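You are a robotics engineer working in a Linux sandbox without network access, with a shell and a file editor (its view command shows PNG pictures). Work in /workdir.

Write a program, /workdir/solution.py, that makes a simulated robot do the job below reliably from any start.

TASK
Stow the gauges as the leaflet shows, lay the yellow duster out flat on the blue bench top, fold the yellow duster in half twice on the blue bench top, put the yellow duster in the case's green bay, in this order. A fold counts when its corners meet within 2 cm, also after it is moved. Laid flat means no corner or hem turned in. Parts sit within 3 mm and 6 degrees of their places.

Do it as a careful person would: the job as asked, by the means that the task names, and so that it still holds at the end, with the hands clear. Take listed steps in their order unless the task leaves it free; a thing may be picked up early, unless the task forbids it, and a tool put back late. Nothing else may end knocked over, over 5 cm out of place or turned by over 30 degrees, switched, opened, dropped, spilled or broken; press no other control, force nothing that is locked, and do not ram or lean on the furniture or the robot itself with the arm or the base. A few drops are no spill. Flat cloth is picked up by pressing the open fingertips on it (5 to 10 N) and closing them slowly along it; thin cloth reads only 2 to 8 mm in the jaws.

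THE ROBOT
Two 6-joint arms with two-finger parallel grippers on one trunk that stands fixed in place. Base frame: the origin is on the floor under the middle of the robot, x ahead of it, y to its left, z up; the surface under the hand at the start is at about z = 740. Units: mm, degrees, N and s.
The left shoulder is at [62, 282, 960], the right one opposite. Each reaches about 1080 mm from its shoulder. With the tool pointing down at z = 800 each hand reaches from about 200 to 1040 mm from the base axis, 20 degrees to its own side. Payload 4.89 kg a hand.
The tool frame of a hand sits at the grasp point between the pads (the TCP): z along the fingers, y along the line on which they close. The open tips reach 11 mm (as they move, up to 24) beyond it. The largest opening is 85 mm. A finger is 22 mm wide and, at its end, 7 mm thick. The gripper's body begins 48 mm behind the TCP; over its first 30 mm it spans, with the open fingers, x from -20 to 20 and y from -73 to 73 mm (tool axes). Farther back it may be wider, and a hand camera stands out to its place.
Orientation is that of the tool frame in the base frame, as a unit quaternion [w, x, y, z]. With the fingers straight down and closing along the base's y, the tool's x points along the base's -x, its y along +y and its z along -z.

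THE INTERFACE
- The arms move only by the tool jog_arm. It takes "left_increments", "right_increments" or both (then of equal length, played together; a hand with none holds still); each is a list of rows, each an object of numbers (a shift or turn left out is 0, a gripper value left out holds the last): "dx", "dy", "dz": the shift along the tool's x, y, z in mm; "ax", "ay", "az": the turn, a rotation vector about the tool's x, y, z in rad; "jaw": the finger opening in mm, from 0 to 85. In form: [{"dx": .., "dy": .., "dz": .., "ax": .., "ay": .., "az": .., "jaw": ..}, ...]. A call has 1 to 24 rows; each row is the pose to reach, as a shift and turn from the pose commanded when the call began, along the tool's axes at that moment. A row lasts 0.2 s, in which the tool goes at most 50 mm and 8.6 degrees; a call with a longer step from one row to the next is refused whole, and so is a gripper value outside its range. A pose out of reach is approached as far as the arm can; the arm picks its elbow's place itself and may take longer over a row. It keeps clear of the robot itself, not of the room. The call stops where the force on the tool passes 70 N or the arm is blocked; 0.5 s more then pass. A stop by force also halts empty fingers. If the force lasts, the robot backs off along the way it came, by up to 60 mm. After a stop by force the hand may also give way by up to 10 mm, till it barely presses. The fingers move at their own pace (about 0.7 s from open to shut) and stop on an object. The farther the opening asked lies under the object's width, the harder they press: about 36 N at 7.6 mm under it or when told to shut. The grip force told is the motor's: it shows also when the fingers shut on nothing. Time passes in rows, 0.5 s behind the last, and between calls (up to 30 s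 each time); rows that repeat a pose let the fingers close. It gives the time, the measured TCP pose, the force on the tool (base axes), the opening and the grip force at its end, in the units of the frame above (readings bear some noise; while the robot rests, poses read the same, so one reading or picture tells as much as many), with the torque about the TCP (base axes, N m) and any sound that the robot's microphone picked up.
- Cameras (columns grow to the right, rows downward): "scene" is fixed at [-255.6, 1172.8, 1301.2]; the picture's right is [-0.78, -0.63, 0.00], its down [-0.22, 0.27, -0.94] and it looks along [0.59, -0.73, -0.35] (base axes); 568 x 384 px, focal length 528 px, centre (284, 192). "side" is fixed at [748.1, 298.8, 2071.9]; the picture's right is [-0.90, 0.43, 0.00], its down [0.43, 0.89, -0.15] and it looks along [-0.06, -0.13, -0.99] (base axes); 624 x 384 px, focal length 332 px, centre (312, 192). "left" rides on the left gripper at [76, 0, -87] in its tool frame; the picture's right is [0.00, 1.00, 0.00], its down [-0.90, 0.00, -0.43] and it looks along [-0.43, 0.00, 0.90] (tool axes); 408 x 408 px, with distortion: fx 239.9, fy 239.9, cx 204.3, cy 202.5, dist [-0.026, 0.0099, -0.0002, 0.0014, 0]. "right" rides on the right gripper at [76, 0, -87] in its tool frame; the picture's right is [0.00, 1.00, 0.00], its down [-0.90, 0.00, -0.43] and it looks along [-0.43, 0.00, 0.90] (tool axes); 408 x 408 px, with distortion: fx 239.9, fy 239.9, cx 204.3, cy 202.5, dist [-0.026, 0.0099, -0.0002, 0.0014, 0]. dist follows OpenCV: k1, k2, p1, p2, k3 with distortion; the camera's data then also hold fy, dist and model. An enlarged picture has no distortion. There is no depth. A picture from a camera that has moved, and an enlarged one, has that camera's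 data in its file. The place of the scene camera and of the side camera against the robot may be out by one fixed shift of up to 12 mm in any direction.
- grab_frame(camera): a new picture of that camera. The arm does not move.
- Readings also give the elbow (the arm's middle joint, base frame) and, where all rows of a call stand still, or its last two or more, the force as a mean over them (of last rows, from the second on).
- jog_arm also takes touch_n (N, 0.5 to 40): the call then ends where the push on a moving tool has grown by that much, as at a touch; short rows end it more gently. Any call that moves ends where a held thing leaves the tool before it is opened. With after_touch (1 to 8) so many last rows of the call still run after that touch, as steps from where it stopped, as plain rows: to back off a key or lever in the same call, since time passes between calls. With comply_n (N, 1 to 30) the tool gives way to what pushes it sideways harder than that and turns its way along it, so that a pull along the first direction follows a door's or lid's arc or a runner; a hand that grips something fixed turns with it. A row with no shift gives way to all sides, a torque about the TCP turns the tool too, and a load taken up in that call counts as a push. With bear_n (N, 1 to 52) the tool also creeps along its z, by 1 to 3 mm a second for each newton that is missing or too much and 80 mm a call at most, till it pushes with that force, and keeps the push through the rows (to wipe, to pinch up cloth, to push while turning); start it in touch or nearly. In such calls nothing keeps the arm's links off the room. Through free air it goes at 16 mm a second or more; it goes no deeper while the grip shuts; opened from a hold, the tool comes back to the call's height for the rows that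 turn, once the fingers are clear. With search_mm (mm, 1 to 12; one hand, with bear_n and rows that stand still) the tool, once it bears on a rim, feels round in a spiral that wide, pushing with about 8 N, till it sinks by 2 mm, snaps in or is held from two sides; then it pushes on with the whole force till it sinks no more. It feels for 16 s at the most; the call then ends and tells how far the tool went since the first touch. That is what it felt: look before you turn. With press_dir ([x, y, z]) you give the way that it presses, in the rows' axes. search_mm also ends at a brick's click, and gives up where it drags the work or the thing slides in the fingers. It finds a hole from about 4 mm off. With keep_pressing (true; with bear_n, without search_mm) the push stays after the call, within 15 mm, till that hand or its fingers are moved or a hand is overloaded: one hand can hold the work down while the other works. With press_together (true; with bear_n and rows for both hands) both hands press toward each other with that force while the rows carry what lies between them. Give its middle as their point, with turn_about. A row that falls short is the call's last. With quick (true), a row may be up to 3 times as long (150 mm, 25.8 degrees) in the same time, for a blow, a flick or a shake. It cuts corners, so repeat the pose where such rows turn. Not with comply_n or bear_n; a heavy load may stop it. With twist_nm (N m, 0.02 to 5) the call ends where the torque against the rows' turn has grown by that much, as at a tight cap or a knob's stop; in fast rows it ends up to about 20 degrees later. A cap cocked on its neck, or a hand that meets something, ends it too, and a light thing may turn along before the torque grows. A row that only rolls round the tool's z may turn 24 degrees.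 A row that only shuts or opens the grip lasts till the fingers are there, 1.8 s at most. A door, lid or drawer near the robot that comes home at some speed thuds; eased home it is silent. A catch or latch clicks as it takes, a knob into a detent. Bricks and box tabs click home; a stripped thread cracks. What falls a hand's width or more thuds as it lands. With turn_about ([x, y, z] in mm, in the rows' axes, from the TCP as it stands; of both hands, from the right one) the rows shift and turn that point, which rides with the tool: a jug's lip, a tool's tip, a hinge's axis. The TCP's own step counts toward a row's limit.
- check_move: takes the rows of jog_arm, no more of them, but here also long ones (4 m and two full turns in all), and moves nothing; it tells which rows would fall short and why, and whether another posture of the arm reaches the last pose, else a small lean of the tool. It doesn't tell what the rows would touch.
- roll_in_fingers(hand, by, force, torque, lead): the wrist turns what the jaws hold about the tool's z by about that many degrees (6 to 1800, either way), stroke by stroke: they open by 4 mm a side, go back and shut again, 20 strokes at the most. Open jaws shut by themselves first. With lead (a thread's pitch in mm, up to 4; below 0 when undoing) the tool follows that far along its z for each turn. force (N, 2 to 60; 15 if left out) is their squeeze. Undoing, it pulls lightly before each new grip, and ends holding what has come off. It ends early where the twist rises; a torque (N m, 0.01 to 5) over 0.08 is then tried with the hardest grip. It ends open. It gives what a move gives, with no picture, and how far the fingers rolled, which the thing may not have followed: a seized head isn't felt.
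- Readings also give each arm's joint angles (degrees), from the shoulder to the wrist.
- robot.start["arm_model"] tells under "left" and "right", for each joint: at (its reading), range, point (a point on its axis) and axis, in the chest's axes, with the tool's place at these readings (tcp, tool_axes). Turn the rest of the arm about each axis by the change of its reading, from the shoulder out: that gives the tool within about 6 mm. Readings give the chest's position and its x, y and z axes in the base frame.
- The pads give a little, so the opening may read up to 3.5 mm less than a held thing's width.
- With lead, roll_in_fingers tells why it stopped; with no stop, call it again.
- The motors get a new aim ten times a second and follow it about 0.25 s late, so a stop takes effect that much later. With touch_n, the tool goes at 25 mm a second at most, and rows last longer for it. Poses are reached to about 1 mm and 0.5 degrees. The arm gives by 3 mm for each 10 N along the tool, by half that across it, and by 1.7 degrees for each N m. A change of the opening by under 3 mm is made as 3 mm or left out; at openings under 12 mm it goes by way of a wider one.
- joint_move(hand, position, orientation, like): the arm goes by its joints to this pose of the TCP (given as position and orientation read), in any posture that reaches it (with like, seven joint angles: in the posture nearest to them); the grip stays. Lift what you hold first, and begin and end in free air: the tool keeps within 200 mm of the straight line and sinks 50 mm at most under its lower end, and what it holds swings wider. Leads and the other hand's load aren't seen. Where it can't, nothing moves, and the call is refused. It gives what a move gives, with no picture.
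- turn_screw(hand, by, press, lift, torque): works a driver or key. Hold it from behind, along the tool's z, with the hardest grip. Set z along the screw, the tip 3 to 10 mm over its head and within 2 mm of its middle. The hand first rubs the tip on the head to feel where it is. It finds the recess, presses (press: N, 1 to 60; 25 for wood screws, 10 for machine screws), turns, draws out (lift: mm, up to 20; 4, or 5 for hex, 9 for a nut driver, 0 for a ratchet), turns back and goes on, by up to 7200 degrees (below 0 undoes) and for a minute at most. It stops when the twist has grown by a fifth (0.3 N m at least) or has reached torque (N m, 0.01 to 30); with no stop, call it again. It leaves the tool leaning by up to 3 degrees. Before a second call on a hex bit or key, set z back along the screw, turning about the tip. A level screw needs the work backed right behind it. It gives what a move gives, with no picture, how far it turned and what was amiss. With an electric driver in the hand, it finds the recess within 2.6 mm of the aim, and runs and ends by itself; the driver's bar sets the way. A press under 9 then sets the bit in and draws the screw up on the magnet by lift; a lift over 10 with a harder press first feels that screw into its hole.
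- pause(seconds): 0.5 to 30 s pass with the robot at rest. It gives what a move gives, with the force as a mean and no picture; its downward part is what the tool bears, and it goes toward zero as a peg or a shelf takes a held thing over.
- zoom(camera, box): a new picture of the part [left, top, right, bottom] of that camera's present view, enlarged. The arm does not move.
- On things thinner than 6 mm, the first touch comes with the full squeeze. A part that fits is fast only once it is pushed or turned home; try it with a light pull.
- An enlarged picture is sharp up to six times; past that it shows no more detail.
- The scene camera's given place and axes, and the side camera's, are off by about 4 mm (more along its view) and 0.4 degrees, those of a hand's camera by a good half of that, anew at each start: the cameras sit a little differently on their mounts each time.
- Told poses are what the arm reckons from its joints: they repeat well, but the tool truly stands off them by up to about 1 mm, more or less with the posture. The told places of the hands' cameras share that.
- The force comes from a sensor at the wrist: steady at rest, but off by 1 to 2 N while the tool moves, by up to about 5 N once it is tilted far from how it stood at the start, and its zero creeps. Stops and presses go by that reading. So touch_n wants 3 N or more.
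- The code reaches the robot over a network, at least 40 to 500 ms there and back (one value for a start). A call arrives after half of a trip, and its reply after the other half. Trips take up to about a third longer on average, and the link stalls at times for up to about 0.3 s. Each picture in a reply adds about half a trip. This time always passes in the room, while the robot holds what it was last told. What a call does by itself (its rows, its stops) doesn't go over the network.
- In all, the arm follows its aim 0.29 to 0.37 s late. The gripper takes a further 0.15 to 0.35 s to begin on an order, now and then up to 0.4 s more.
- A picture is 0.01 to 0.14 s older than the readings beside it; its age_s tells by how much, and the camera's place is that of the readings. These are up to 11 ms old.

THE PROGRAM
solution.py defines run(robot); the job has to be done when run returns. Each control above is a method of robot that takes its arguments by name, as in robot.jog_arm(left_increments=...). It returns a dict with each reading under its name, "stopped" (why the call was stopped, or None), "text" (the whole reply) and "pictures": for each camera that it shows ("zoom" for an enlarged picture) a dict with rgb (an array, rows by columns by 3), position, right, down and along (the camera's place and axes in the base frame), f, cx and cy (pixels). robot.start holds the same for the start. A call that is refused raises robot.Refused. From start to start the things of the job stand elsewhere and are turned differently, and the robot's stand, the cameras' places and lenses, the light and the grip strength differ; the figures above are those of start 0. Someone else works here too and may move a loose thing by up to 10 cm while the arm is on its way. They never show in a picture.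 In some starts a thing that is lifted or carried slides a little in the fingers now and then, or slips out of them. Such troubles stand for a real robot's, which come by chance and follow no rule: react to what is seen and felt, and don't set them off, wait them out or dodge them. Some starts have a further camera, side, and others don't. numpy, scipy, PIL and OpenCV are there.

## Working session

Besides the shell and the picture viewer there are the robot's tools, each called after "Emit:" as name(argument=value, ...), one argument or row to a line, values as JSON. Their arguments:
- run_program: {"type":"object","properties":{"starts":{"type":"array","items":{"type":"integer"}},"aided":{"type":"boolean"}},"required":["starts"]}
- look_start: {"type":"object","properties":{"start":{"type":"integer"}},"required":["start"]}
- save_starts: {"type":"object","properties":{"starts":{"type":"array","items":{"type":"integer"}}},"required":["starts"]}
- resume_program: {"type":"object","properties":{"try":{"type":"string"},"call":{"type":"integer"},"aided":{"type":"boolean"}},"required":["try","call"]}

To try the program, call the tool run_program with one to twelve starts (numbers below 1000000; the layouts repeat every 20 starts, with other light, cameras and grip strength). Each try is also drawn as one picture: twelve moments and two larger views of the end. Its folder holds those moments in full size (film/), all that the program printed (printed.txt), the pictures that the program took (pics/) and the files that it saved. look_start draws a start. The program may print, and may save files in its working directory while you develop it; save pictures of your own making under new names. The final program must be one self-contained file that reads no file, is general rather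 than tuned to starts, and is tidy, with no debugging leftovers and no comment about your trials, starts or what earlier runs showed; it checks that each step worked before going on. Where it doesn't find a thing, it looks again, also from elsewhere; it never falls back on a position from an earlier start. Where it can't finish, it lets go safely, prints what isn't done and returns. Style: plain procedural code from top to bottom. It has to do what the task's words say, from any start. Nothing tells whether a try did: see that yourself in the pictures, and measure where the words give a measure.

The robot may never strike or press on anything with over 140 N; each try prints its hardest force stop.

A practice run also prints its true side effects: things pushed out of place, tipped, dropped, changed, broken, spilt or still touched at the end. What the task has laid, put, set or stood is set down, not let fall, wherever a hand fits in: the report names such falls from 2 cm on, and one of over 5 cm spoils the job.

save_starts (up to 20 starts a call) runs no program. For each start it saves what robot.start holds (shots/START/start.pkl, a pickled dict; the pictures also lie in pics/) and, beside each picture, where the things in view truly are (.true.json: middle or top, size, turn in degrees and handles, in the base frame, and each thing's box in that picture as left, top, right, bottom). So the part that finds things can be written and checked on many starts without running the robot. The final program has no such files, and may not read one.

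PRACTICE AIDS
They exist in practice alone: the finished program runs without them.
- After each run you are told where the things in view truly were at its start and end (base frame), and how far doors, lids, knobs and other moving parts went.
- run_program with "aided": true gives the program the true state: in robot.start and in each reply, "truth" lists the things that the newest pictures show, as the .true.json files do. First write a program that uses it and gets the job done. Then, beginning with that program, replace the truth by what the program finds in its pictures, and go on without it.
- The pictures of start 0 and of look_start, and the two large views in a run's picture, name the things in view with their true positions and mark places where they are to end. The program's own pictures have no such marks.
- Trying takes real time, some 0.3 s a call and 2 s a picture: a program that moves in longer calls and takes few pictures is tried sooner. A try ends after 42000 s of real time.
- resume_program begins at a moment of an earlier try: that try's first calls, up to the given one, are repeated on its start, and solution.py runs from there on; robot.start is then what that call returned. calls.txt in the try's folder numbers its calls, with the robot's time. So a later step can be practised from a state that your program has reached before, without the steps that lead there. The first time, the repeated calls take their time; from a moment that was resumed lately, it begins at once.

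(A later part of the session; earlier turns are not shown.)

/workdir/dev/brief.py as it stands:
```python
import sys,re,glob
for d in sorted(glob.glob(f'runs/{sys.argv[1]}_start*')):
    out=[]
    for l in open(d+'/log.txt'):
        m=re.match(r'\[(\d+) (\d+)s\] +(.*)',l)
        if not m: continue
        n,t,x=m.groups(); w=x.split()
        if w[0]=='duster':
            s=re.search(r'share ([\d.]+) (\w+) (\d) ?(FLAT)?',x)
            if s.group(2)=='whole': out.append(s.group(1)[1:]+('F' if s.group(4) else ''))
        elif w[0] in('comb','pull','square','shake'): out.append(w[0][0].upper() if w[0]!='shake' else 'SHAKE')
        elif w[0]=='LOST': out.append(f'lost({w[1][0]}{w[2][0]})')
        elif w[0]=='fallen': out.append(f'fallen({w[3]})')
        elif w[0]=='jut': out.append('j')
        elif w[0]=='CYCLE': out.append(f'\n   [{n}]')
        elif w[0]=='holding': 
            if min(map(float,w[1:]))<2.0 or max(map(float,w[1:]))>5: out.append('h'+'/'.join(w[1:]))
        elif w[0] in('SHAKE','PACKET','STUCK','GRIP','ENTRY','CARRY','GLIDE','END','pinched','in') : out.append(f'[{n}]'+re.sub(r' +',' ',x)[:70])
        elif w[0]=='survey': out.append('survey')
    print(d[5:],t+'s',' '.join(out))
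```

Emit:
run_program(
  starts=[324,325,326,327,328,329,330,331,332,333,334,335],
  aided=true,
)

```text
start 324: the program ran to its end; ended at 561 s after 292 calls; force stops 0; side effects: none; picture: runs/072_start324/film.png
truly, at the start (base frame, mm): small setting ring middle [580.0, -391.0, 748.0], turned 80.0 degrees; small master plug middle [671.0, 78.0, 762.0], turned -5.0 degrees; middle setting ring middle [750.0, -312.0, 748.0], turned -102.0 degrees; middle master plug middle [713.0, 3.0, 762.0], turned 23.0 degrees; large setting ring middle [733.0, -388.0, 748.0], turned -25.0 degrees; large master plug middle [804.0, 79.0, 762.0], turned -121.0 degrees; small vee block middle [648.0, 4.0, 755.0], turned 168.0 degrees; small vee block middle [584.0, 21.0, 755.0], turned -154.0 degrees; cylinder square middle [830.0, -87.0, 763.0], turned -147.0 degrees; yellow duster middle [634.0, 384.0, 757.0], its own corners [[671.0, 438.0, 743.0], [717.0, 382.0, 761.0], [628.0, 259.0, 741.0], [541.0, 448.0, 741.0]], 38% lying open; blue bench top top [800.0, 40.0, 740.0], turned -90.0 degrees; case's green bay top [554.0, -160.0, 750.0], turned -88.0 degrees; wooden case middle [625.0, -157.0, 757.0], turned -88.0 degrees; leaflet middle [1008.0, 19.0, 873.0], turned -96.0 degrees
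truly, at the end (base frame, mm): small setting ring middle [675.0, -91.0, 770.0], turned 79.0 degrees; small master plug middle [770.0, -89.0, 772.0], turned -5.0 degrees; middle setting ring middle [677.0, -151.0, 770.0], turned -87.0 degrees; middle master plug middle [772.0, -152.0, 772.0], turned 24.0 degrees; large setting ring middle [680.0, -217.0, 770.0], turned -56.0 degrees; large master plug middle [775.0, -213.0, 772.0], turned -120.0 degrees; small vee block middle [725.0, -119.0, 765.0], turned 93.0 degrees; small vee block middle [727.0, -187.0, 765.0], turned -88.0 degrees; cylinder square middle [729.0, -231.0, 773.0], turned -148.0 degrees; yellow duster middle [552.0, -154.0, 754.0], its own corners [[618.0, -226.0, 752.0], [621.0, -223.0, 751.0], [622.0, -215.0, 755.0], [620.0, -218.0, 754.0]], 27% lying open; blue bench top top [800.0, 40.0, 740.0], turned -90.0 degrees; case's green bay top [554.0, -160.0, 750.0], turned -88.0 degrees
Done: the gauges are stowed, and the duster lies folded in the bay.

start 325: the program ran to its end; ended at 670 s after 316 calls; force stops 0; side effects: none; picture: runs/072_start325/film.png
truly, at the start (base frame, mm): small setting ring middle [612.0, -496.0, 748.0], turned 178.0 degrees; small master plug middle [646.0, -29.0, 762.0], turned -142.0 degrees; middle setting ring middle [712.0, -432.0, 748.0], turned -172.0 degrees; middle master plug middle [758.0, -10.0, 762.0], turned -21.0 degrees; large setting ring middle [953.0, -418.0, 748.0], turned 62.0 degrees; large master plug middle [558.0, -118.0, 762.0], turned -87.0 degrees; small vee block middle [832.0, 42.0, 755.0], turned 144.0 degrees; small vee block middle [666.0, -135.0, 755.0], turned 162.0 degrees; cylinder square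 middle [799.0, -21.0, 763.0], turned 84.0 degrees; yellow duster middle [695.0, 292.0, 754.0], its own corners [[732.0, 368.0, 741.0], [775.0, 257.0, 757.0], [696.0, 136.0, 741.0], [574.0, 354.0, 741.0]], 44% lying open; blue bench top top [800.0, -60.0, 740.0], turned -90.0 degrees; case's green bay top [593.0, -270.0, 750.0], turned -90.0 degrees; wooden case middle [665.0, -270.0, 757.0], turned -90.0 degrees
truly, at the end (base frame, mm): small setting ring middle [718.0, -206.0, 770.0], turned 178.0 degrees; small master plug middle [812.0, -208.0, 772.0], turned -142.0 degrees; middle setting ring middle [717.0, -266.0, 770.0], turned -171.0 degrees; middle master plug middle [813.0, -270.0, 772.0], turned -7.0 degrees; large setting ring middle [717.0, -332.0, 770.0], turned 62.0 degrees; large master plug middle [812.0, -332.0, 772.0], turned -87.0 degrees; small vee block middle [766.0, -237.0, 765.0], turned 90.0 degrees; small vee block middle [767.0, -304.0, 765.0], turned 90.0 degrees; cylinder square middle [766.0, -348.0, 773.0], turned 87.0 degrees; yellow duster middle [595.0, -268.0, 754.0], its own corners [[655.0, -344.0, 754.0], [655.0, -340.0, 752.0], [656.0, -334.0, 751.0], [656.0, -343.0, 755.0]], 26% lying open; blue bench top top [800.0, -60.0, 740.0], turned -90.0 degrees; case's green bay top [594.0, -270.0, 750.0], turned -90.0 degrees; wooden case middle [665.0, -270.0, 757.0], turned -90.0 degrees
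Done: the gauges are stowed, and the duster lies folded in the bay.

start 326: the program ran to its end; ended at 917 s after 618 calls; force stops 0; side effects: none; picture: runs/072_start326/film.png
truly, at the start (base frame, mm): small setting ring middle [756.0, -338.0, 748.0], turned -141.0 degrees; small master plug middle [690.0, 47.0, 762.0], turned 13.0 degrees; middle setting ring middle [591.0, -418.0, 748.0], turned -70.0 degrees; middle master plug middle [766.0, 48.0, 762.0], turned 90.0 degrees; large setting ring middle [851.0, -337.0, 748.0], turned -168.0 degrees; large master plug middle [568.0, 29.0, 762.0], turned -10.0 degrees; small vee block middle [626.0, 14.0, 755.0], turned 18.0 degrees; small vee block middle [656.0, 128.0, 755.0], turned -72.0 degrees; cylinder square middle [688.0, 181.0, 763.0], turned 135.0 degrees; yellow duster middle [630.0, 411.0, 754.0], its own corners [[686.0, 475.0, 741.0], [710.0, 356.0, 746.0], [607.0, 268.0, 741.0], [510.0, 503.0, 741.0]], 45% lying open; blue bench top top [750.0, 40.0, 740.0], turned -90.0 degrees; case's green bay top [570.0, -160.0, 750.0], turned -88.0 degrees; wooden case middle [641.0, -157.0, 757.0], turned -88.0 degrees; leaflet middle [947.0, -3.0, 873.0], turned -96.0 degrees
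truly, at the end (base frame, mm): small setting ring middle [691.0, -91.0, 770.0], turned -142.0 degrees; small master plug middle [785.0, -89.0, 772.0], turned 13.0 degrees; middle setting ring middle [693.0, -151.0, 770.0], turned -70.0 degrees; middle master plug middle [830.0, -214.0, 752.0], turned -4.0 degrees; large setting ring middle [696.0, -217.0, 770.0], turned -171.0 degrees; large master plug middle [791.0, -213.0, 772.0], turned -10.0 degrees; small vee block middle [741.0, -119.0, 765.0], turned 92.0 degrees; small vee block middle [744.0, -187.0, 765.0], turned -88.0 degrees; cylinder square middle [745.0, -231.0, 773.0], turned 106.0 degrees; yellow duster middle [630.0, 411.0, 754.0], its own corners [[686.0, 475.0, 741.0], [710.0, 356.0, 746.0], [607.0, 268.0, 741.0], [510.0, 503.0, 741.0]], 45% lying open; blue bench top top [750.0, 40.0, 740.0], turned -90.0 degrees; case's green bay top [570.0, -160.0, 750.0], turned -88.0 degrees
Not done: stow the gauges; spread the duster, fold it twice and put it in the bay (not stowed: middle plug).

start 327: the program ran to its end; ended at 867 s after 431 calls; force stops 0; side effects: none; picture: runs/072_start327/film.png
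truly, at the start (base frame, mm): small setting ring middle [747.0, -319.0, 748.0], turned -34.0 degrees; small master plug middle [623.0, 27.0, 762.0], turned 44.0 degrees; middle setting ring middle [523.0, -291.0, 748.0], turned 146.0 degrees; middle master plug middle [775.0, -108.0, 762.0], turned 130.0 degrees; large setting ring middle [755.0, -400.0, 748.0], turned 124.0 degrees; large master plug middle [577.0, 229.0, 762.0], turned 86.0 degrees; small vee block middle [460.0, 34.0, 755.0], turned 128.0 degrees; small vee block middle [664.0, 265.0, 755.0], turned -129.0 degrees; cylinder square middle [640.0, 184.0, 763.0], turned -170.0 degrees; yellow duster middle [537.0, 424.0, 759.0], its own corners [[580.0, 470.0, 741.0], [623.0, 381.0, 753.0], [520.0, 304.0, 741.0], [494.0, 476.0, 741.0]], 33% lying open; blue bench top top [700.0, 90.0, 740.0], turned -90.0 degrees; case's green bay top [493.0, -120.0, 750.0], turned -90.0 degrees; wooden case middle [565.0, -120.0, 757.0], turned -90.0 degrees; leaflet middle [913.0, -78.0, 873.0], turned -92.0 degrees
truly, at the end (base frame, mm): small setting ring middle [617.0, -56.0, 770.0], turned -34.0 degrees; small master plug middle [712.0, -58.0, 772.0], turned -45.0 degrees; middle setting ring middle [617.0, -116.0, 770.0], turned 146.0 degrees; middle master plug middle [712.0, -120.0, 772.0], turned 131.0 degrees; large setting ring middle [617.0, -182.0, 770.0], turned 153.0 degrees; large master plug middle [712.0, -182.0, 772.0], turned 86.0 degrees; small vee block middle [666.0, -87.0, 765.0], turned 90.0 degrees; small vee block middle [666.0, -154.0, 765.0], turned -89.0 degrees; cylinder square middle [666.0, -198.0, 773.0], turned -170.0 degrees; yellow duster middle [492.0, -114.0, 754.0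], its own corners [[557.0, -178.0, 755.0], [557.0, -179.0, 754.0], [557.0, -188.0, 751.0], [561.0, -180.0, 751.0]], 27% lying open; blue bench top top [700.0, 90.0, 740.0], turned -90.0 degrees; case's green bay top [494.0, -120.0, 750.0], turned -90.0 degrees
Done: the gauges are stowed, and the duster lies folded in the bay.

start 328: the program ran to its end; ended at 626 s after 319 calls; force stops 0; side effects: none; picture: runs/072_start328/film.png
truly, at the start (base frame, mm): small setting ring middle [813.0, -370.0, 748.0], turned 123.0 degrees; small master plug middle [835.0, -59.0, 762.0], turned -40.0 degrees; middle setting ring middle [915.0, -383.0, 748.0], turned -56.0 degrees; middle master plug middle [685.0, -7.0, 762.0], turned -144.0 degrees; large setting ring middle [716.0, -461.0, 748.0], turned -163.0 degrees; large master plug middle [888.0, -82.0, 762.0], turned -124.0 degrees; small vee block middle [623.0, 42.0, 755.0], turned 35.0 degrees; small vee block middle [791.0, 23.0, 755.0], turned 81.0 degrees; cylinder square middle [850.0, 61.0, 763.0], turned 115.0 degrees; yellow duster middle [710.0, 341.0, 754.0], its own corners [[765.0, 385.0, 741.0], [785.0, 282.0, 756.0], [664.0, 205.0, 741.0], [581.0, 411.0, 743.0]], 43% lying open; blue bench top top [850.0, -10.0, 740.0], turned -90.0 degrees; case's green bay top [643.0, -220.0, 750.0], turned -90.0 degrees; wooden case middle [715.0, -220.0, 757.0], turned -90.0 degrees
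truly, at the end (base frame, mm): small setting ring middle [767.0, -156.0, 770.0], turned 169.0 degrees; small master plug middle [861.0, -157.0, 772.0], turned -40.0 degrees; middle setting ring middle [767.0, -216.0, 770.0], turned -56.0 degrees; middle master plug middle [862.0, -220.0, 772.0], turned -144.0 degrees; large setting ring middle [767.0, -282.0, 770.0], turned -164.0 degrees; large master plug middle [862.0, -281.0, 772.0], turned -124.0 degrees; small vee block middle [816.0, -254.0, 765.0], turned 90.0 degrees; small vee block middle [816.0, -186.0, 765.0], turned 90.0 degrees; cylinder square middle [816.0, -298.0, 773.0], turned 114.0 degrees; yellow duster middle [643.0, -218.0, 754.0], its own corners [[708.0, -289.0, 753.0], [704.0, -290.0, 752.0], [707.0, -287.0, 751.0], [709.0, -285.0, 757.0]], 27% lying open; blue bench top top [850.0, -10.0, 740.0], turned -90.0 degrees; case's green bay top [643.0, -220.0, 750.0], turned -90.0 degrees
Done: the gauges are stowed, and the duster lies folded in the bay.

start 329: the program ran to its end; ended at 526 s after 271 calls; force stops 0; side effects: none; picture: runs/072_start329/film.png
truly, at the start (base frame, mm): small setting ring middle [522.0, -381.0, 748.0], turned -94.0 degrees; small master plug middle [781.0, -261.0, 762.0], turned 179.0 degrees; middle setting ring middle [704.0, -77.0, 748.0], turned -78.0 degrees; middle master plug middle [788.0, -60.0, 762.0], turned 43.0 degrees; large setting ring middle [702.0, -403.0, 748.0], turned 41.0 degrees; large master plug middle [621.0, -71.0, 762.0], turned 115.0 degrees; small vee block middle [712.0, 68.0, 755.0], turned 20.0 degrees; small vee block middle [625.0, 64.0, 755.0], turned 123.0 degrees; cylinder square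 middle [507.0, -35.0, 763.0], turned 32.0 degrees; yellow duster middle [632.0, 335.0, 754.0], its own corners [[673.0, 406.0, 741.0], [693.0, 323.0, 748.0], [646.0, 191.0, 741.0], [491.0, 367.0, 741.0]], 43% lying open; blue bench top top [700.0, -10.0, 740.0], turned -90.0 degrees; case's green bay top [493.0, -220.0, 750.0], turned -90.0 degrees; wooden case middle [565.0, -220.0, 757.0], turned -90.0 degrees; leaflet middle [928.0, -141.0, 873.0], turned -91.0 degrees
truly, at the end (base frame, mm): small setting ring middle [617.0, -156.0, 770.0], turned -95.0 degrees; small master plug middle [713.0, -158.0, 772.0], turned 179.0 degrees; middle setting ring middle [618.0, -216.0, 770.0], turned -79.0 degrees; middle master plug middle [713.0, -221.0, 772.0], turned 44.0 degrees; large setting ring middle [618.0, -282.0, 770.0], turned 41.0 degrees; large master plug middle [713.0, -282.0, 772.0], turned 114.0 degrees; small vee block middle [667.0, -254.0, 765.0], turned 90.0 degrees; small vee block middle [667.0, -187.0, 765.0], turned 90.0 degrees; cylinder square middle [666.0, -298.0, 773.0], turned 32.0 degrees; yellow duster middle [497.0, -217.0, 754.0], its own corners [[556.0, -289.0, 753.0], [554.0, -289.0, 752.0], [557.0, -285.0, 751.0], [558.0, -290.0, 755.0]], 26% lying open; blue bench top top [700.0, -10.0, 740.0], turned -90.0 degrees; case's green bay top [494.0, -220.0, 750.0], turned -90.0 degrees; wooden case middle [566.0, -220.0, 757.0], turned -90.0 degrees
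truly, parts that move: bar lathe emergency stop switch slides from 0 (shut) to 12 (open) mm: 0 at the start, 0 to 0 on the way, 0 at the end
Done: the gauges are stowed, and the duster lies folded in the bay.

start 330: the program ran to its end; ended at 628 s after 334 calls; force stops 0; side effects: none; picture: runs/072_start330/film.png
truly, at the start (base frame, mm): small setting ring middle [727.0, -362.0, 748.0], turned -158.0 degrees; small master plug middle [556.0, -84.0, 762.0], turned 21.0 degrees; middle setting ring middle [786.0, -272.0, 748.0], turned -39.0 degrees; middle master plug middle [491.0, -71.0, 762.0], turned -105.0 degrees; large setting ring middle [635.0, -512.0, 748.0], turned 117.0 degrees; large master plug middle [689.0, 90.0, 762.0], turned -153.0 degrees; small vee block middle [774.0, -47.0, 755.0], turned -116.0 degrees; small vee block middle [499.0, 38.0, 755.0], turned -168.0 degrees; cylinder square middle [638.0, -63.0, 763.0], turned -112.0 degrees; yellow duster middle [560.0, 357.0, 754.0], its own corners [[590.0, 425.0, 741.0], [656.0, 367.0, 748.0], [596.0, 219.0, 741.0], [395.0, 365.0, 741.0]], 50% lying open; blue bench top top [700.0, -10.0, 740.0], turned -90.0 degrees; case's green bay top [494.0, -220.0, 750.0], turned -90.0 degrees; wooden case middle [565.0, -220.0, 757.0], turned -90.0 degrees; leaflet middle [935.0, -149.0, 873.0], turned -91.0 degrees
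truly, at the end (base frame, mm): small setting ring middle [618.0, -156.0, 770.0], turned -113.0 degrees; small master plug middle [712.0, -158.0, 772.0], turned 22.0 degrees; middle setting ring middle [618.0, -216.0, 770.0], turned -38.0 degrees; middle master plug middle [712.0, -220.0, 772.0], turned -105.0 degrees; large setting ring middle [618.0, -282.0, 770.0], turned 117.0 degrees; large master plug middle [713.0, -282.0, 772.0], turned -153.0 degrees; small vee block middle [667.0, -186.0, 765.0], turned -90.0 degrees; small vee block middle [666.0, -254.0, 765.0], turned -90.0 degrees; cylinder square middle [666.0, -298.0, 773.0], turned -112.0 degrees; yellow duster middle [495.0, -217.0, 754.0], its own corners [[561.0, -289.0, 754.0], [558.0, -286.0, 753.0], [558.0, -286.0, 751.0], [562.0, -281.0, 757.0]], 27% lying open; blue bench top top [700.0, -10.0, 740.0], turned -90.0 degrees; case's green bay top [494.0, -220.0, 750.0], turned -90.0 degrees; wooden case middle [565.0, -220.0, 757.0], turned -90.0 degrees
truly, parts that move: bar lathe emergency stop switch slides from 0 (shut) to 12 (open) mm: 0 at the start, 0 to 0 on the way, 0 at the end
Done: the gauges are stowed, and the duster lies folded in the bay.

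start 331: the program ran to its end; ended at 747 s after 348 calls; force stops 0; side effects: none; picture: runs/072_start331/film.png
truly, at the start (base frame, mm): small setting ring middle [696.0, -415.0, 748.0], turned 150.0 degrees; small master plug middle [660.0, 73.0, 762.0], turned -11.0 degrees; middle setting ring middle [858.0, -384.0, 748.0], turned 106.0 degrees; middle master plug middle [773.0, 90.0, 762.0], turned 63.0 degrees; large setting ring middle [428.0, -327.0, 748.0], turned -14.0 degrees; large master plug middle [467.0, -11.0, 762.0], turned -30.0 degrees; small vee block middle [570.0, 213.0, 755.0], turned -82.0 degrees; small vee block middle [777.0, -271.0, 755.0], turned 29.0 degrees; cylinder square middle [691.0, 9.0, 763.0], turned -55.0 degrees; yellow duster middle [597.0, 402.0, 759.0], its own corners [[624.0, 466.0, 741.0], [651.0, 375.0, 747.0], [584.0, 254.0, 741.0], [573.0, 459.0, 741.0]], 34% lying open; blue bench top top [700.0, 40.0, 740.0], turned -90.0 degrees; case's green bay top [493.0, -170.0, 750.0], turned -90.0 degrees; wooden case middle [565.0, -170.0, 757.0], turned -90.0 degrees
truly, at the end (base frame, mm): small setting ring middle [617.0, -106.0, 770.0], turned 150.0 degrees; small master plug middle [712.0, -108.0, 772.0], turned -11.0 degrees; middle setting ring middle [617.0, -166.0, 770.0], turned 106.0 degrees; middle master plug middle [712.0, -170.0, 772.0], turned 66.0 degrees; large setting ring middle [617.0, -232.0, 770.0], turned -11.0 degrees; large master plug middle [712.0, -232.0, 772.0], turned -34.0 degrees; small vee block middle [666.0, -204.0, 765.0], turned -90.0 degrees; small vee block middle [666.0, -136.0, 765.0], turned 90.0 degrees; cylinder square middle [666.0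, -248.0, 773.0], turned -55.0 degrees; yellow duster middle [497.0, -167.0, 754.0], its own corners [[557.0, -239.0, 752.0], [559.0, -235.0, 751.0], [561.0, -234.0, 755.0], [560.0, -239.0, 753.0]], 27% lying open; blue bench top top [700.0, 40.0, 740.0], turned -90.0 degrees; case's green bay top [494.0, -170.0, 750.0], turned -90.0 degrees; wooden case middle [565.0, -170.0, 757.0], turned -90.0 degrees
Done: the gauges are stowed, and the duster lies folded in the bay.

start 332: the program ran to its end; ended at 638 s after 328 calls; force stops 0; side effects: none; picture: runs/072_start332/film.png
truly, at the start (base frame, mm): small setting ring middle [455.0, -373.0, 748.0], turned 110.0 degrees; small master plug middle [776.0, -133.0, 762.0], turned -101.0 degrees; middle setting ring middle [530.0, -382.0, 748.0], turned -125.0 degrees; middle master plug middle [751.0, 49.0, 762.0], turned 93.0 degrees; large setting ring middle [645.0, -456.0, 748.0], turned 48.0 degrees; large master plug middle [555.0, 49.0, 762.0], turned 67.0 degrees; small vee block middle [679.0, 66.0, 755.0], turned -123.0 degrees; small vee block middle [706.0, -25.0, 755.0], turned 16.0 degrees; cylinder square middle [673.0, -94.0, 763.0], turned 176.0 degrees; yellow duster middle [558.0, 403.0, 758.0], its own corners [[607.0, 446.0, 742.0], [584.0, 332.0, 775.0], [516.0, 273.0, 741.0], [526.0, 469.0, 741.0]], 35% lying open; blue bench top top [700.0, -10.0, 740.0], turned -90.0 degrees; case's green bay top [493.0, -220.0, 750.0], turned -90.0 degrees; wooden case middle [565.0, -220.0, 757.0], turned -90.0 degrees; leaflet middle [924.0, -114.0, 873.0], turned -88.0 degrees
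truly, at the end (base frame, mm): small setting ring middle [617.0, -156.0, 770.0], turned 110.0 degrees; small master plug middle [712.0, -158.0, 772.0], turned -101.0 degrees; middle setting ring middle [617.0, -216.0, 770.0], turned -125.0 degrees; middle master plug middle [712.0, -220.0, 772.0], turned 92.0 degrees; large setting ring middle [617.0, -282.0, 770.0], turned 48.0 degrees; large master plug middle [712.0, -282.0, 772.0], turned 67.0 degrees; small vee block middle [666.0, -255.0, 765.0], turned -90.0 degrees; small vee block middle [667.0, -186.0, 765.0], turned 90.0 degrees; cylinder square middle [666.0, -298.0, 773.0], turned -93.0 degrees; yellow duster middle [492.0, -214.0, 754.0], its own corners [[556.0, -278.0, 755.0], [555.0, -281.0, 754.0], [555.0, -287.0, 752.0], [559.0, -283.0, 751.0]], 27% lying open; blue bench top top [700.0, -10.0, 740.0], turned -90.0 degrees; case's green bay top [494.0, -220.0, 750.0], turned -90.0 degrees; wooden case middle [565.0, -220.0, 757.0], turned -90.0 degrees
Done: the gauges are stowed, and the duster lies folded in the bay.

start 333: the program ran to its end; ended at 639 s after 314 calls; force stops 0; side effects: none; picture: runs/072_start333/film.png
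truly, at the start (base frame, mm): small setting ring middle [647.0, -404.0, 748.0], turned 62.0 degrees; small master plug middle [729.0, 137.0, 762.0], turned -73.0 degrees; middle setting ring middle [942.0, -227.0, 748.0], turned 6.0 degrees; middle master plug middle [869.0, 103.0, 762.0], turned 113.0 degrees; large setting ring middle [771.0, -330.0, 748.0], turned -2.0 degrees; large master plug middle [535.0, 1.0, 762.0], turned 177.0 degrees; small vee block middle [755.0, 89.0, 755.0], turned -9.0 degrees; small vee block middle [704.0, 27.0, 755.0], turned -152.0 degrees; cylinder square middle [633.0, -2.0, 763.0], turned -93.0 degrees; yellow duster middle [683.0, 400.0, 753.0], its own corners [[732.0, 451.0, 741.0], [782.0, 382.0, 767.0], [697.0, 269.0, 741.0], [567.0, 397.0, 741.0]], 40% lying open; blue bench top top [800.0, 40.0, 740.0], turned -90.0 degrees; case's green bay top [593.0, -170.0, 750.0], turned -90.0 degrees; wooden case middle [665.0, -170.0, 757.0], turned -90.0 degrees
truly, at the end (base frame, mm): small setting ring middle [718.0, -106.0, 770.0], turned 60.0 degrees; small master plug middle [813.0, -108.0, 772.0], turned -27.0 degrees; middle setting ring middle [718.0, -166.0, 770.0], turned -55.0 degrees; middle master plug middle [813.0, -170.0, 772.0], turned 112.0 degrees; large setting ring middle [718.0, -233.0, 770.0], turned 28.0 degrees; large master plug middle [813.0, -232.0, 772.0], turned 177.0 degrees; small vee block middle [767.0, -204.0, 765.0], turned -90.0 degrees; small vee block middle [767.0, -136.0, 765.0], turned -90.0 degrees; cylinder square middle [767.0, -248.0, 773.0], turned -92.0 degrees; yellow duster middle [595.0, -166.0, 754.0], its own corners [[656.0, -240.0, 754.0], [655.0, -237.0, 753.0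], [657.0, -237.0, 751.0], [660.0, -229.0, 755.0]], 27% lying open; blue bench top top [800.0, 40.0, 740.0], turned -90.0 degrees; case's green bay top [594.0, -170.0, 750.0], turned -90.0 degrees
Done: the gauges are stowed, and the duster lies folded in the bay.

start 334: the program ran to its end; ended at 628 s after 272 calls; force stops 0; side effects: none; picture: runs/072_start334/film.png
truly, at the start (base frame, mm): small setting ring middle [611.0, -116.0, 748.0], turned -24.0 degrees; small master plug middle [638.0, 47.0, 762.0], turned -108.0 degrees; middle setting ring middle [734.0, -416.0, 748.0], turned -106.0 degrees; middle master plug middle [716.0, -28.0, 762.0], turned 180.0 degrees; large setting ring middle [628.0, -468.0, 748.0], turned 30.0 degrees; large master plug middle [747.0, -134.0, 762.0], turned -140.0 degrees; small vee block middle [885.0, -184.0, 755.0], turned -3.0 degrees; small vee block middle [726.0, 17.0, 755.0], turned 1.0 degrees; cylinder square middle [833.0, -94.0, 763.0], turned 56.0 degrees; yellow duster middle [671.0, 281.0, 753.0], its own corners [[698.0, 356.0, 741.0], [733.0, 264.0, 757.0], [710.0, 141.0, 741.0], [533.0, 314.0, 741.0]], 44% lying open; blue bench top top [800.0, -60.0, 740.0], turned -90.0 degrees; case's green bay top [593.0, -270.0, 750.0], turned -90.0 degrees; wooden case middle [665.0, -270.0, 757.0], turned -90.0 degrees
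truly, at the end (base frame, mm): small setting ring middle [717.0, -206.0, 770.0], turned -24.0 degrees; small master plug middle [812.0, -208.0, 772.0], turned -109.0 degrees; middle setting ring middle [717.0, -266.0, 770.0], turned -136.0 degrees; middle master plug middle [812.0, -270.0, 772.0], turned 105.0 degrees; large setting ring middle [717.0, -332.0, 770.0], turned 30.0 degrees; large master plug middle [812.0, -332.0, 772.0], turned -140.0 degrees; small vee block middle [766.0, -236.0, 765.0], turned -90.0 degrees; small vee block middle [766.0, -304.0, 765.0], turned 90.0 degrees; cylinder square middle [766.0, -348.0, 773.0], turned 56.0 degrees; yellow duster middle [596.0, -267.0, 754.0], its own corners [[656.0, -340.0, 753.0], [653.0, -343.0, 751.0], [655.0, -338.0, 751.0], [656.0, -338.0, 755.0]], 27% lying open; blue bench top top [800.0, -60.0, 740.0], turned -90.0 degrees; case's green bay top [594.0, -270.0, 750.0], turned -90.0 degrees; wooden case middle [665.0, -270.0, 757.0], turned -90.0 degrees
Done: the gauges are stowed, and the duster lies folded in the bay.

start 335: the program ran to its end; ended at 840 s after 354 calls; force stops 0; side effects: none; picture: runs/072_start335/film.png
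truly, at the start (base frame, mm): small setting ring middle [736.0, -406.0, 748.0], turned -75.0 degrees; small master plug middle [729.0, 129.0, 762.0], turned -41.0 degrees; middle setting ring middle [849.0, -373.0, 748.0], turned -10.0 degrees; middle master plug middle [811.0, 16.0, 762.0], turned 127.0 degrees; large setting ring middle [806.0, -445.0, 748.0], turned -7.0 degrees; large master plug middle [706.0, -39.0, 762.0], turned -29.0 degrees; small vee block middle [596.0, -75.0, 755.0], turned 134.0 degrees; small vee block middle [614.0, 50.0, 755.0], turned -3.0 degrees; cylinder square middle [827.0, 166.0, 763.0], turned -157.0 degrees; yellow duster middle [606.0, 302.0, 754.0], its own corners [[636.0, 369.0, 741.0], [718.0, 311.0, 756.0], [600.0, 146.0, 741.0], [541.0, 358.0, 741.0]], 42% lying open; blue bench top top [800.0, -10.0, 740.0], turned -90.0 degrees; case's green bay top [593.0, -220.0, 750.0], turned -90.0 degrees; wooden case middle [665.0, -220.0, 757.0], turned -90.0 degrees
truly, at the end (base frame, mm): small setting ring middle [717.0, -156.0, 770.0], turned -76.0 degrees; small master plug middle [812.0, -158.0, 772.0], turned -42.0 degrees; middle setting ring middle [717.0, -216.0, 770.0], turned -10.0 degrees; middle master plug middle [812.0, -220.0, 772.0], turned 127.0 degrees; large setting ring middle [717.0, -282.0, 770.0], turned -9.0 degrees; large master plug middle [812.0, -282.0, 772.0], turned -29.0 degrees; small vee block middle [766.0, -187.0, 765.0], turned 90.0 degrees; small vee block middle [766.0, -255.0, 765.0], turned -90.0 degrees; cylinder square middle [767.0, -298.0, 773.0], turned -158.0 degrees; yellow duster middle [595.0, -216.0, 754.0], its own corners [[657.0, -288.0, 754.0], [658.0, -291.0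, 753.0], [658.0, -287.0, 751.0], [659.0, -281.0, 756.0]], 27% lying open; blue bench top top [800.0, -10.0, 740.0], turned -90.0 degrees; case's green bay top [594.0, -220.0, 750.0], turned -90.0 degrees; wooden case middle [665.0, -220.0, 757.0], turned -90.0 degrees
Done: the gauges are stowed, and the duster lies folded in the bay.
```

```bash
cd /workdir; grep -h "LOP" runs/072_*/log.txt | cut -d']' -f2 | paste - - | cut -c1-150; python3 dev/brief.py 072; grep -n "LOST" -B8 -A28 runs/072_start326/log.txt | cut -c1-150 | head -90
```

```text
 LOP left -118.0 115.0 -3.0 true -117.23 117.52 0.29	 LOP right -119.0 120.0 1.0 true -117.31 118.54 1.23
 LOP left -119.0 115.0 -4.0 true -117.88 117.02 -0.86	 LOP right -118.0 118.0 0.0 true -116.41 117.54 1.12
 LOP left -120.0 120.0 0.0 true -117.89 116.19 -1.7	 LOP right -119.0 116.0 -3.0 true -116.53 118.16 1.63
 LOP left -119.0 116.0 -3.0 true -118.6 118.4 -0.2	 LOP right -118.0 118.0 0.0 true -117.82 118.19 0.37
 LOP left -116.0 120.0 4.0 true -117.43 117.65 0.22	 LOP right -116.0 116.0 0.0 true -118.08 115.82 -2.26
 LOP left -117.0 115.0 -2.0 true -119.96 117.73 -2.24	 LOP right -118.0 120.0 2.0 true -115.47 116.37 0.89
 LOP left -116.0 117.0 1.0 true -115.66 115.31 -0.35	 LOP right -118.0 118.0 0.0 true -116.59 118.47 1.88
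 LOP left -117.0 119.0 2.0 true -116.25 117.93 1.68	 LOP right -118.0 118.0 0.0 true -116.48 116.59 0.12
 LOP left -114.0 122.0 8.0 true -119.23 117.72 -1.51	 LOP right -119.0 117.0 -2.0 true -117.35 117.43 0.08
 LOP left -125.0 119.0 -6.0 true -118.43 117.56 -0.86	 LOP right -119.0 118.0 -1.0 true -116.67 118.33 1.66
 LOP left -117.0 113.0 -4.0 true -119.18 115.91 -3.27	 LOP right -117.0 118.0 1.0 true -117.81 117.23 -0.58
072_start324 557s survey .38 C .79 S .8 P .85 C .99F .51 j .51 j .26 j .27 j .26 [290]in bay 81.65
072_start325 665s survey [79]GRIP FAILED 19.6 [-0.05 -0.04 -1.04] None .44 C .75 S .75 P .95 P .98F .51 j .51 j .27 j .27 j .27 j .27 [314]in bay 82.21
072_start326 911s survey lost(mp) survey survey survey survey survey lost(lr) [288]STUCK Stuck('not stowed: middle plug')  survey survey survey survey survey [387]STUCK Stuck('not stowed: middle plug')  survey survey survey survey survey [510]STUCK Stuck('not stowed: middle plug')  survey survey survey survey survey [616]STUCK Stuck('not stowed: middle plug') 
072_start327 862s survey lost(sp) fallen(0.59) lost(vb) fallen(0.63) fallen(0.65) .33 C .39 S .41 C .54 C .59 P .72 C .84 C .97 P .0F .51 j .51 j .27 j .27 j .27 [429]in bay 82.71
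072_start328 621s survey .42 C .63 P .85 S .86 P .99F .51 j .5 j .26 j .26 j .26 [317]in bay 79.02
072_start329 522s survey .42 C .66 S .65 P .88 P .99F .5 j .5 j .26 j .27 j .26 [269]in bay 85.42
072_start330 624s survey .48 C .74 S .76 P .9 P .87 S .84 P .88 S .89 P .7 C .99F .51 j .51 j .27 j .27 j .27 j .27 [332]in bay 78.97
072_start331 742s survey [61]GRIP FAILED 5.3 [0.07 0.3 0.52] None survey fallen(0.33) .33 C .37 C .69 S .72 P .7 S .7 P .71 C .99F .5 j .5 j .26 j .26 j .26 [346]in bay 81.17
072_start332 633s survey .34 C .39 C .44 S .44 C .52 S .52 P .8 C .97F .5 j .5 j .26 j .26 j .26 [326]in bay 79.96
072_start333 634s survey fallen(0.36) .39 C .81 S .83 P .99F .51 j .51 j .26 j .27 j .27 [312]in bay 82.98
072_start334 622s survey .44 C .75 S .75 P .96 P .99F .51 j .5 j .26 j .27 j .26 [270]in bay 84.8
072_start335 834s survey [123]GRIP FAILED 19.8 [0.66 0.58 0.16] None survey .4 C .43 C .49 P .67 C .74 C .96 S .97 P .99F .51 j .51 j .26 j .26 j .26 [352]in bay 79.93
11-[42 63s] push [ 0.3  -0.37 11.6 ] [0.4, 0.7, 0.7] stop
12-[45 66s] held middle plug w 14.8 [ 0.44 -0.22 -0.  ] 0.75
13-[46 66s] case [ 641.22 -156.83    2.2 ] 1.0 266
14-[49 72s] push [ 0.14 -0.02 11.  ] [0.4, 0.2, 0.5] stop
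15-[53 81s] set down middle plug [ 650.05 -334.89  759.7 ] 790.0 14.8 stopped in row 10 (right hand): the force on the tool changed by as much as
16-[57 86s] identify [ 643.73 -336.1 ] 0.86 middle plug [ 645.22 -336.24    0.  ]
17-[57 86s] grip middle plug right 0.0 0.0 15.0 38.0
18-[61 93s] held middle plug w 14.8 [ 0.17  0.26 -0.  ] 0.8
19:[63 98s] LOST middle plug [ 787.14 -149.74  808.3 ] 857.4 6.8 stopped in row 7 (right hand): the held thing left the tool; the commanded 
20-[67 101s] nothing at [ 787.14 -149.74]
21-[69 104s] identify [689.39  46.84] 0.88 small plug [690.75  46.8    0.  ]
22-[69 104s] grip small plug right 0.0 0.0 15.0 38.0
23-[73 110s] held small plug w 14.8 [ 0.48  0.26 -0.  ] 0.73
24-[76 114s] held small plug w 14.8 [-0.2   0.08  0.  ] 0.64
25-[77 114s] case [ 640.94 -156.99    2.2 ] 0.99 180
26-[79 120s] push [-0.17 -0.07 -0.1 ] [-1.4, -0.5, 4.2] None
27-[83 127s] identify [568.07  29.06] 0.89 large plug [568.34  28.93   0.  ]
28-[83 127s] grip large plug right 0.0 0.0 15.0 38.0
29-[87 133s] held large plug w 14.8 [-0.28  0.31 -0.  ] 0.76
30-[90 138s] held large plug w 14.8 [-0.17  0.16 -0.  ] 0.74
31-[91 138s] case [ 641.1  -156.93    2.19] 1.0 240
32-[93 144s] push [ 0.44  0.34 -0.  ] [-1.6, 0.2, 2.7] None
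33-[114 170s] survey 402.5 [ 641.45 -154.75    2.73] [853.21   5.48  -5.  ] 8
34-[132 191s] survey 402.5 [ 641.31 -156.81    1.85] [852.62   5.43  -5.  ] 8
35-[150 214s] survey 402.5 [ 641.05 -155.61    2.49] [852.9    5.51  -5.  ] 8
36-[168 238s] survey 402.5 [ 641.57 -154.69    2.73] [853.11   5.49  -5.  ] 9
37-[186 262s] survey 402.5 [ 641.39 -156.93    2.16] [853.14   5.33  -4.29] 9
38-[189 274s] identify [695.01 180.43] 0.89 cylinder square [688.79 181.12   0.  ]
39-[189 274s] grip cylinder square right 30.0 0.0 19.6 37.33
40-[193 281s] held cylinder square w 20.0 [-0.02  0.17 -0.  ] 0.89
41-[196 287s] held cylinder square w 20.0 [0.88 0.76 0.  ] 0.82
42-[197 287s] case [ 641.16 -156.86    2.19] 1.0 217
43-[200 295s] push [-0.23  0.4  -0.  ] [-2.7, -0.5, 6.2] None
44-[204 302s] identify [661.5 128.6] 0.89 vee block [656.57 128.16 107.59]
45-[204 302s] grip vee block right -72.41 0.0 28.0 36.39
46-[208 310s] held vee block w 28.0 [-0.54  1.02 -0.  ] 0.76
47-[211 315s] held vee block w 28.0 [ 0.87 -0.45  0.  ] 0.77
--
63-[250 387s] grip small ring right 0.0 0.0 34.0 38.0
64-[254 396s] held small ring w 33.5 [-0.27 -0.06  0.  ] 0.89
65-[257 401s] held small ring w 33.5 [0.05 0.35 0.  ] 0.83
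66-[258 401s] case [ 641.05 -156.87    2.2 ] 1.0 72
67-[261 409s] push [ 0.25  0.   -0.01] [-0.8, -0.2, 4.2] None
68-[265 416s] identify [ 850.65 -337.01] 0.95 large ring [ 851.08 -337.      0.  ]
69-[265 416s] grip large ring right 0.0 0.0 46.0 38.0
70-[269 424s] held large ring w 45.2 [-0.29  0.49  0.01] 0.89
71:[270 427s] LOST large ring [ 850.67 -335.92  808.19] 833.2 37.2 stopped in row 3 (right hand): the held thing left the tool; the commanded 
72-[273 430s] identify [ 845.04 -339.55] 0.94 large ring [ 845.44 -339.52    0.  ]
73-[273 430s] grip large ring right 0.0 0.0 46.0 38.0
74-[277 438s] held large ring w 45.5 [-0.34  0.15  0.29] 0.89
75-[280 442s] held large ring w 45.5 [-0.46 -0.04 -0.  ] 0.84
76-[281 442s] case [ 641.53 -157.09    2.25] 1.0 87
77-[284 450s] push [ 0.33 -0.24 -0.09] [0.6, 1.3, 3.5] None
78-[288 456s] seat small plug 0.75 [-1.  -0.5]
79-[288 456s] seat middle plug 0.41 [-3.  0.]
80-[288 456s] seat large plug 0.8 [0.5 0. ]
81-[288 456s] seat cylinder square 0.91 [0. 0.]
82-[288 456s] seat vee block 0.79 [ 0.  -0.5]
83-[288 456s] seat vee block 0.77 [-0.5  0. ]
84-[288 456s] seat small ring 0.85 [0. 0.]
85-[288 456s] seat middle ring 0.84 [-0.5  0.5]
86-[288 456s] seat large ring 0.84 [-0.5  0. ]
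87-[288 456s] STUCK Stuck('not stowed: middle plug') 
88-[293 466s] nothing at [ 820.11 -199.87]
89-[312 488s] survey 402.5 [ 641.43 -155.48    3.18] [852.72   5.53  -5.  ] 2
90-[330 512s] survey 402.5 [ 641.4  -154.87    2.73] [853.2    5.49  -5.  ] 2
91-[348 536s] survey 402.5 [ 641.61 -156.57    2.2 ] [852.99   5.39  -5.  ] 2
92-[366 559s] survey 402.5 [ 641.12 -155.68    2.39] [853.21   5.48  -5.  ] 2
93-[384 584s] survey 402.5 [ 641.57 -155.25    2.39] [853.29   5.48  -5.  ] 2
94-[387 593s] seat small plug 0.75 [ 0.5 -2. ]
95-[387 593s] seat middle plug 0.42 [-3.  -2.5]
96-[387 593s] seat large plug 0.8 [ 0.5 -2. ]
97-[387 593s] seat cylinder square 0.9 [ 0. -2.]
98-[387 593s] seat vee block 0.8 [ 0.  -2.5]
99-[387 593s] seat vee block 0.8 [ 0. -2.]
```

```bash
cd /workdir && cat src/55_fallen.py src/58_stow.py
```

```text
# ---------------------------------------------------------------- gauges that have fallen
# A fallen gauge's pose is its middle and its axes, the lie.

RESCUE_LIFT = 90.0


def drums(name):
    """The cylinders (radius, low, high) that make up a round gauge."""
    kind = GAUGES[name]
    if kind.shape == "plug":
        return [(kind.radius, 0.0, 21.5), (7.5, 26.0, 43.5)]
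    return [(kind.radius, 0.3, kind.height - 0.3)]


def within(name, points):
    """Which of the points, in the gauge's own frame, lie well inside it."""
    x, y, z = np.moveaxis(points, -1, 0)
    if GAUGES[name].shape == "vee":
        return (np.abs(x) < 17.6) & (np.abs(y) < 13.6) & (z > 0.4) & (z < np.minimum(29.6, 16.4 + 1.15 * np.abs(y)))
    return np.any([(np.hypot(x, y) < radius - 0.4) & (z > low + 0.3) & (z < high - 0.3)
                   for radius, low, high in drums(name)], axis=0)


def fallen_outline(picture, name, middle, lie):
    """The edges that the picture shows of a gauge in any pose, in the base frame."""
    kind = GAUGES[name]
    foot = middle - lie[:, 2] * kind.height / 2
    eye = lie.T @ (picture["position"] - foot)
    if kind.shape == "vee":
        profile = [(-14, 0), (14, 0), (14, 30), (11.45, 30), (0, 17), (-11.45, 30), (-14, 30)]
        edges = [line((-18, *corner), (18, *corner), 3.0) for corner in profile]
        edges += [line((x, *profile[k - 1]), (x, *profile[k]), 3.0) for x in (-18, 18) for k in (0, 1, 2, 4, 5)]
    else:
        edges = []
        for radius, low, high in drums(name):
            edges += [arc(radius, z, spacing=3.0) for z in (low, high)] + [flanks(radius, low, high, bearing(eye))]
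        if kind.shape == "ring":
            edges += [arc(kind.radius - 7.45, z, spacing=3.0) for z in (0.0, kind.height)]
    edges = np.vstack(edges)
    sight = edges[:, None, :3] + np.geomspace(1.0, 40.0, 14)[:, None] * unit(eye)
    return moved(edges[~within(name, sight).any(1)], lie, foot)


def oddness(rig, pictures, points):
    """For each of the points, how much of what the pictures show round it is a loose thing, from 0 to 1."""
    grid = make_grid(points[:, :2].min(0) - 60.0, points[:, :2].max(0) + 60.0, 1.0)
    shares = []
    for picture in pictures:
        odd = cv2.GaussianBlur(odd_patches(rig, picture, grid)[0].astype(np.float32), (0, 0), 6.0)
        shares.append(read_grid(grid, odd, on_spot_level(picture, points)))
    return np.mean(shares, axis=0)


def rough_poses(pictures, name, near, shifts, priors):
    """The poses, with one edge of the gauge level and its middle shifted from near, that fit the pictures best."""
    fields = [edge_field(picture, 0.9 * pixels_per_mm(picture, near)) for picture in pictures]
    planes = [np.linalg.svd([near - picture["position"]])[2][1:] for picture in pictures]
    cells = [np.unique(np.round(shifts @ plane.T / 2), axis=0, return_inverse=True) for plane in planes]
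    found = []
    for axis in np.eye(3)[:1 + (GAUGES[name].shape == "vee")]:
        for tilt in np.arange(0.0, 181.0, 15.0):
            for yaw in np.arange(0.0, 360.0, 15.0) if tilt % 180 or axis[1] else [0.0]:
                lie = spin(UP, yaw) @ spin(axis, tilt)
                scores = priors + np.mean([
                    match(picture, field, fallen_outline(picture, name, near, lie), 2 * steps @ plane)[index.ravel()]
                    for picture, field, plane, (steps, index) in zip(pictures, fields, planes, cells)], axis=0)
                found.append((scores.max(), near + shifts[scores.argmax()], lie))
    return [pose[1:] for pose in sorted(found, key=lambda pose: -pose[0])[:14]]


def fit_fallen(rig, pictures, names, xy):
    """The score, name, middle and lie of the gauge that fits the pictures best round the point."""
    near, steps = at_height(xy, BENCH + 28.0), np.arange(-24.0, 24.1, 1.5)
    shifts = np.stack(np.meshgrid(steps, steps, steps), -1).reshape(-1, 3)
    priors = 0.3 * oddness(rig, pictures, near + shifts)
    shifts, priors = shifts[priors >= 0.4 * priors.max()], priors[priors >= 0.4 * priors.max()]
    fields = [edge_field(picture, 1.3) for picture in pictures]
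    fits = []
    for name in names:
        for middle, lie in rough_poses(pictures, name, near, shifts, priors):
            for reaches in ((10.0, 6.0), (4.0, 2.0)):
                outlines = [fallen_outline(picture, name, middle, lie) for picture in pictures]

                def views_of(values):
                    turn = spin(values[3:], 1.0)
                    return [(picture, moved(outline, turn, middle + values[:3] - turn @ middle))
                            for picture, outline in zip(pictures, outlines)]

                values, _ = refine(pictures, views_of, np.zeros(6), reaches)
                middle, lie = middle + values[:3], spin(values[3:], 1.0) @ lie
            score = np.mean([match(picture, field, fallen_outline(picture, name, middle, lie))[0]
                             for picture, field in zip(pictures, fields)])
            fits.append((float(score), name, middle, lie))
    return max(fits, key=lambda fit: fit[0])


def ways_to_grip(name, lie):
    """For each way to grip the fallen gauge: the level line along which the jaws close, the width there,
    the grip's place along the gauge's axis from its middle, and half its height when it lies."""
    kind = GAUGES[name]
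    if kind.shape == "vee":
        return [(lie[:, k], width, -2.0, half)
                for k, width, half in ((0, 36.0, 14.0), (1, 28.0, 18.0)) if abs(lie[2, k]) < 0.5]
    upright = abs(lie[2, 2]) >= 0.98
    lines = [at_height(heading(way), 0.0) for way in range(0, 180, 15)] if upright else [np.cross(lie[:, 2], UP)]
    places = {"plug": ((15.0, 13.0), (2 * kind.radius, -11.0)), "ring": ((kind.grip, 0.0),),
              "cylinder": ((kind.grip, -11.0), (kind.grip, 0.0), (kind.grip, 11.0))}[kind.shape]
    return [(across, width, along, kind.radius) for across in lines for width, along in places]


def plan_rescues(rig, spot, middle, lie):
    """The grips that take a fallen gauge and put it on the bench, the best first.

    The hand swings about the line of its jaws in between: to stand the gauge up where it can, else to lay it."""
    name, kind = spot.name, GAUGES[spot.name]
    rests = ((0.0, 0), (90.0, 1), (-90.0, 1), (180.0, 0 if kind.shape in ("ring", "cylinder") else 2))
    grips = []
    for (across, width, along, half), side, pitch, depth in product(
            ways_to_grip(name, lie), (-90.0, 90.0), np.arange(-45.0, 46.0, 15.0), (9.0, 4.5, 1.0, -2.0)):
        yaw = wrap(bearing(across) + side)
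        turn, hull = downward(yaw, pitch), hand_hull(width + 10.0)
        place = middle + along * lie[:, 2] + (depth - tip_reach(width)) * turn[:, 2]
        shut = place + hand_hull(width + 1.0) @ turn.T + np.arange(0.0, 40.0, 5.0)[:, None, None] * UP
        room = room_round(rig, place + hull @ turn.T, spot)
        if room < -4.0 or within(name, (shut - middle) @ lie + kind.height / 2 * UP).any():
            continue
        tilt = np.degrees(np.arctan2(lie[:2, 2] @ heading(yaw), lie[2, 2]))
        for (rest, turns_left), hand in product(rests, HANDS):
            last = pitch + wrap(rest - tilt)
            foot = turn.T @ (middle - place) - downward(0.0, last)[2] * (half if turns_left == 1 else kind.height / 2)
            if abs(last) < 52 and ((hull - foot) @ downward(0.0, last)[2]).min() > 2.0 \
                    and WRIST_RANGE[hand][0] < yaw < WRIST_RANGE[hand][1] \
                    and stretch(hand, place + RESCUE_LIFT * UP, turn) < 0.965:
                merit = room_merit(room) - 22 * turns_left + 5 * (hand == "right") + depth / 2 \
                    - (abs(pitch) + abs(last) + max(-pitch, 0.0)) / 20 - abs(yaw) / 60
                grips.append(SimpleNamespace(name=name, hand=hand, place=place, turn=turn, width=width, merit=merit,
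                                             yaw=yaw, pitch=last, foot=foot, lie=downward(0.0, last).T, fallen=True))
    return sorted(grips, key=lambda grip: -grip.merit)


def rescue(rig, spot):
    """Measures from four sides how a gauge lies that does not stand on the bench, and takes it to a free place."""
    pictures = []
    for offset in ((60.0, 0.0), (30.0, 110.0), (-70.0, 0.0), (30.0, -110.0)):
        hand = hover_over(rig, spot.xy + offset)
        if hand:
            pictures.append(take_closeup(rig, hand, at_height(spot.xy, SPOT_LEVEL), 62.0))
    names = [name for name in unstowed(rig) if name == spot.name or (GAUGES[name].shape == "plug") == spot.red]
    if not names or len(pictures) < 2:
        return
    score, name, middle, lie = fit_fallen(rig, pictures, names, spot.xy)
    note("fallen", name, score, middle, lie[:, 2])
    show("fallen", pictures[1], fallen_outline(pictures[1], name, middle, lie))
    if score < 0.42:
        return
    spot.name, spot.xy = name, middle[:2]
    grips = plan_rescues(rig, spot, middle, lie)[:40]
    held = next((grip for grip in grips if can_reach(rig, grip.hand, grip.place, grip.turn)), None)
    note("rescue", held and (held.hand, held.yaw, float(np.degrees(np.arccos(-held.turn[2, 2]))), held.pitch, held.width, held.merit))
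    if held and close_on(rig, held, RESCUE_LIFT):
        forget(rig, spot)
        above = held.place + RESCUE_LIFT * UP
        follow(rig, {held.hand: [(above, held.turn, None), (above, downward(held.yaw), None)]}, 25.0)
        set_down(rig, held)


# ---------------------------------------------------------------- following the leaflet

def check_seats(rig):
    """Looks at the deck, and strikes the seats that show no gauge off the list of the filled ones."""
    go_to(rig, "right", at_height(on_case(rig, (140.0, 0.0)), BENCH + 165.0), downward(), 85.0)
    picture = take_closeup(rig, "right", at_height(on_case(rig, (100.0, 0.0)), BENCH + DECK), 115.0)
    field = edge_field(picture, 1.3)
    outlines = []  # DEBUG
    for name, kind in GAUGES.items():
        for seat in kind.seats:

            def outline_of(pose):
                outline = standing_outline(picture, name, pose, kind.foot)
                return outline[outline[:, 2] > BENCH + DECK + 1.0]

            score, pose = search(picture, field, outline_of, on_case(rig, seat), 3.0, 0.5, [rig.case[2] + 90.0])
            note("seat", name, score, pose[:2] - on_case(rig, seat))
            outlines.append(outline_of(pose))  # DEBUG
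            if score < 0.55 and seat in rig.filled:
                rig.filled.remove(seat)
    show("seats", picture, np.vstack(outlines))


def unstowed(rig, shapes=sum(LEAFLET_STEPS, ())):
    return [name for name, kind in GAUGES.items()
            if kind.shape in shapes and any(seat not in rig.filled for seat in kind.seats)]


def stow_step(rig, shapes):
    """Stows the gauges of one of the leaflet's steps."""
    surveys = rig.surveys
    for _ in range(40):
        wanted = unstowed(rig, shapes)
        if not wanted or rig.surveys > surveys + 4:
            break
        likely = [spot for spot in rig.loose if spot.misses < 2
                  and (spot.name in wanted if spot.name else spot.red == ("plug" in shapes))]
        if not likely:
            find_everything(rig)
            continue
        leftward = 1 if "ring" in shapes else -1
        spot = min(likely, key=lambda spot: (spot.misses, spot.name is None, leftward * spot.xy[1]))
        if not inspect(rig, spot):
            forget(rig, spot)
        elif not spot.stands:
            spot.misses += 1
            rescue(rig, spot)
        elif spot.name in wanted:
            held = take_gauge(rig, spot)
            if held is None:
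                spot.misses += 1
            elif not (held.direct and insert(rig, held)):
                set_down(rig, held)


def stow_gauges(rig):
    """Goes through the leaflet's steps, and looks whether every seat then holds its gauge."""
    for shapes in LEAFLET_STEPS:
        stow_step(rig, shapes)
    check_seats(rig)
    if unstowed(rig):
        raise Stuck("not stowed: " + ", ".join(unstowed(rig)))
```

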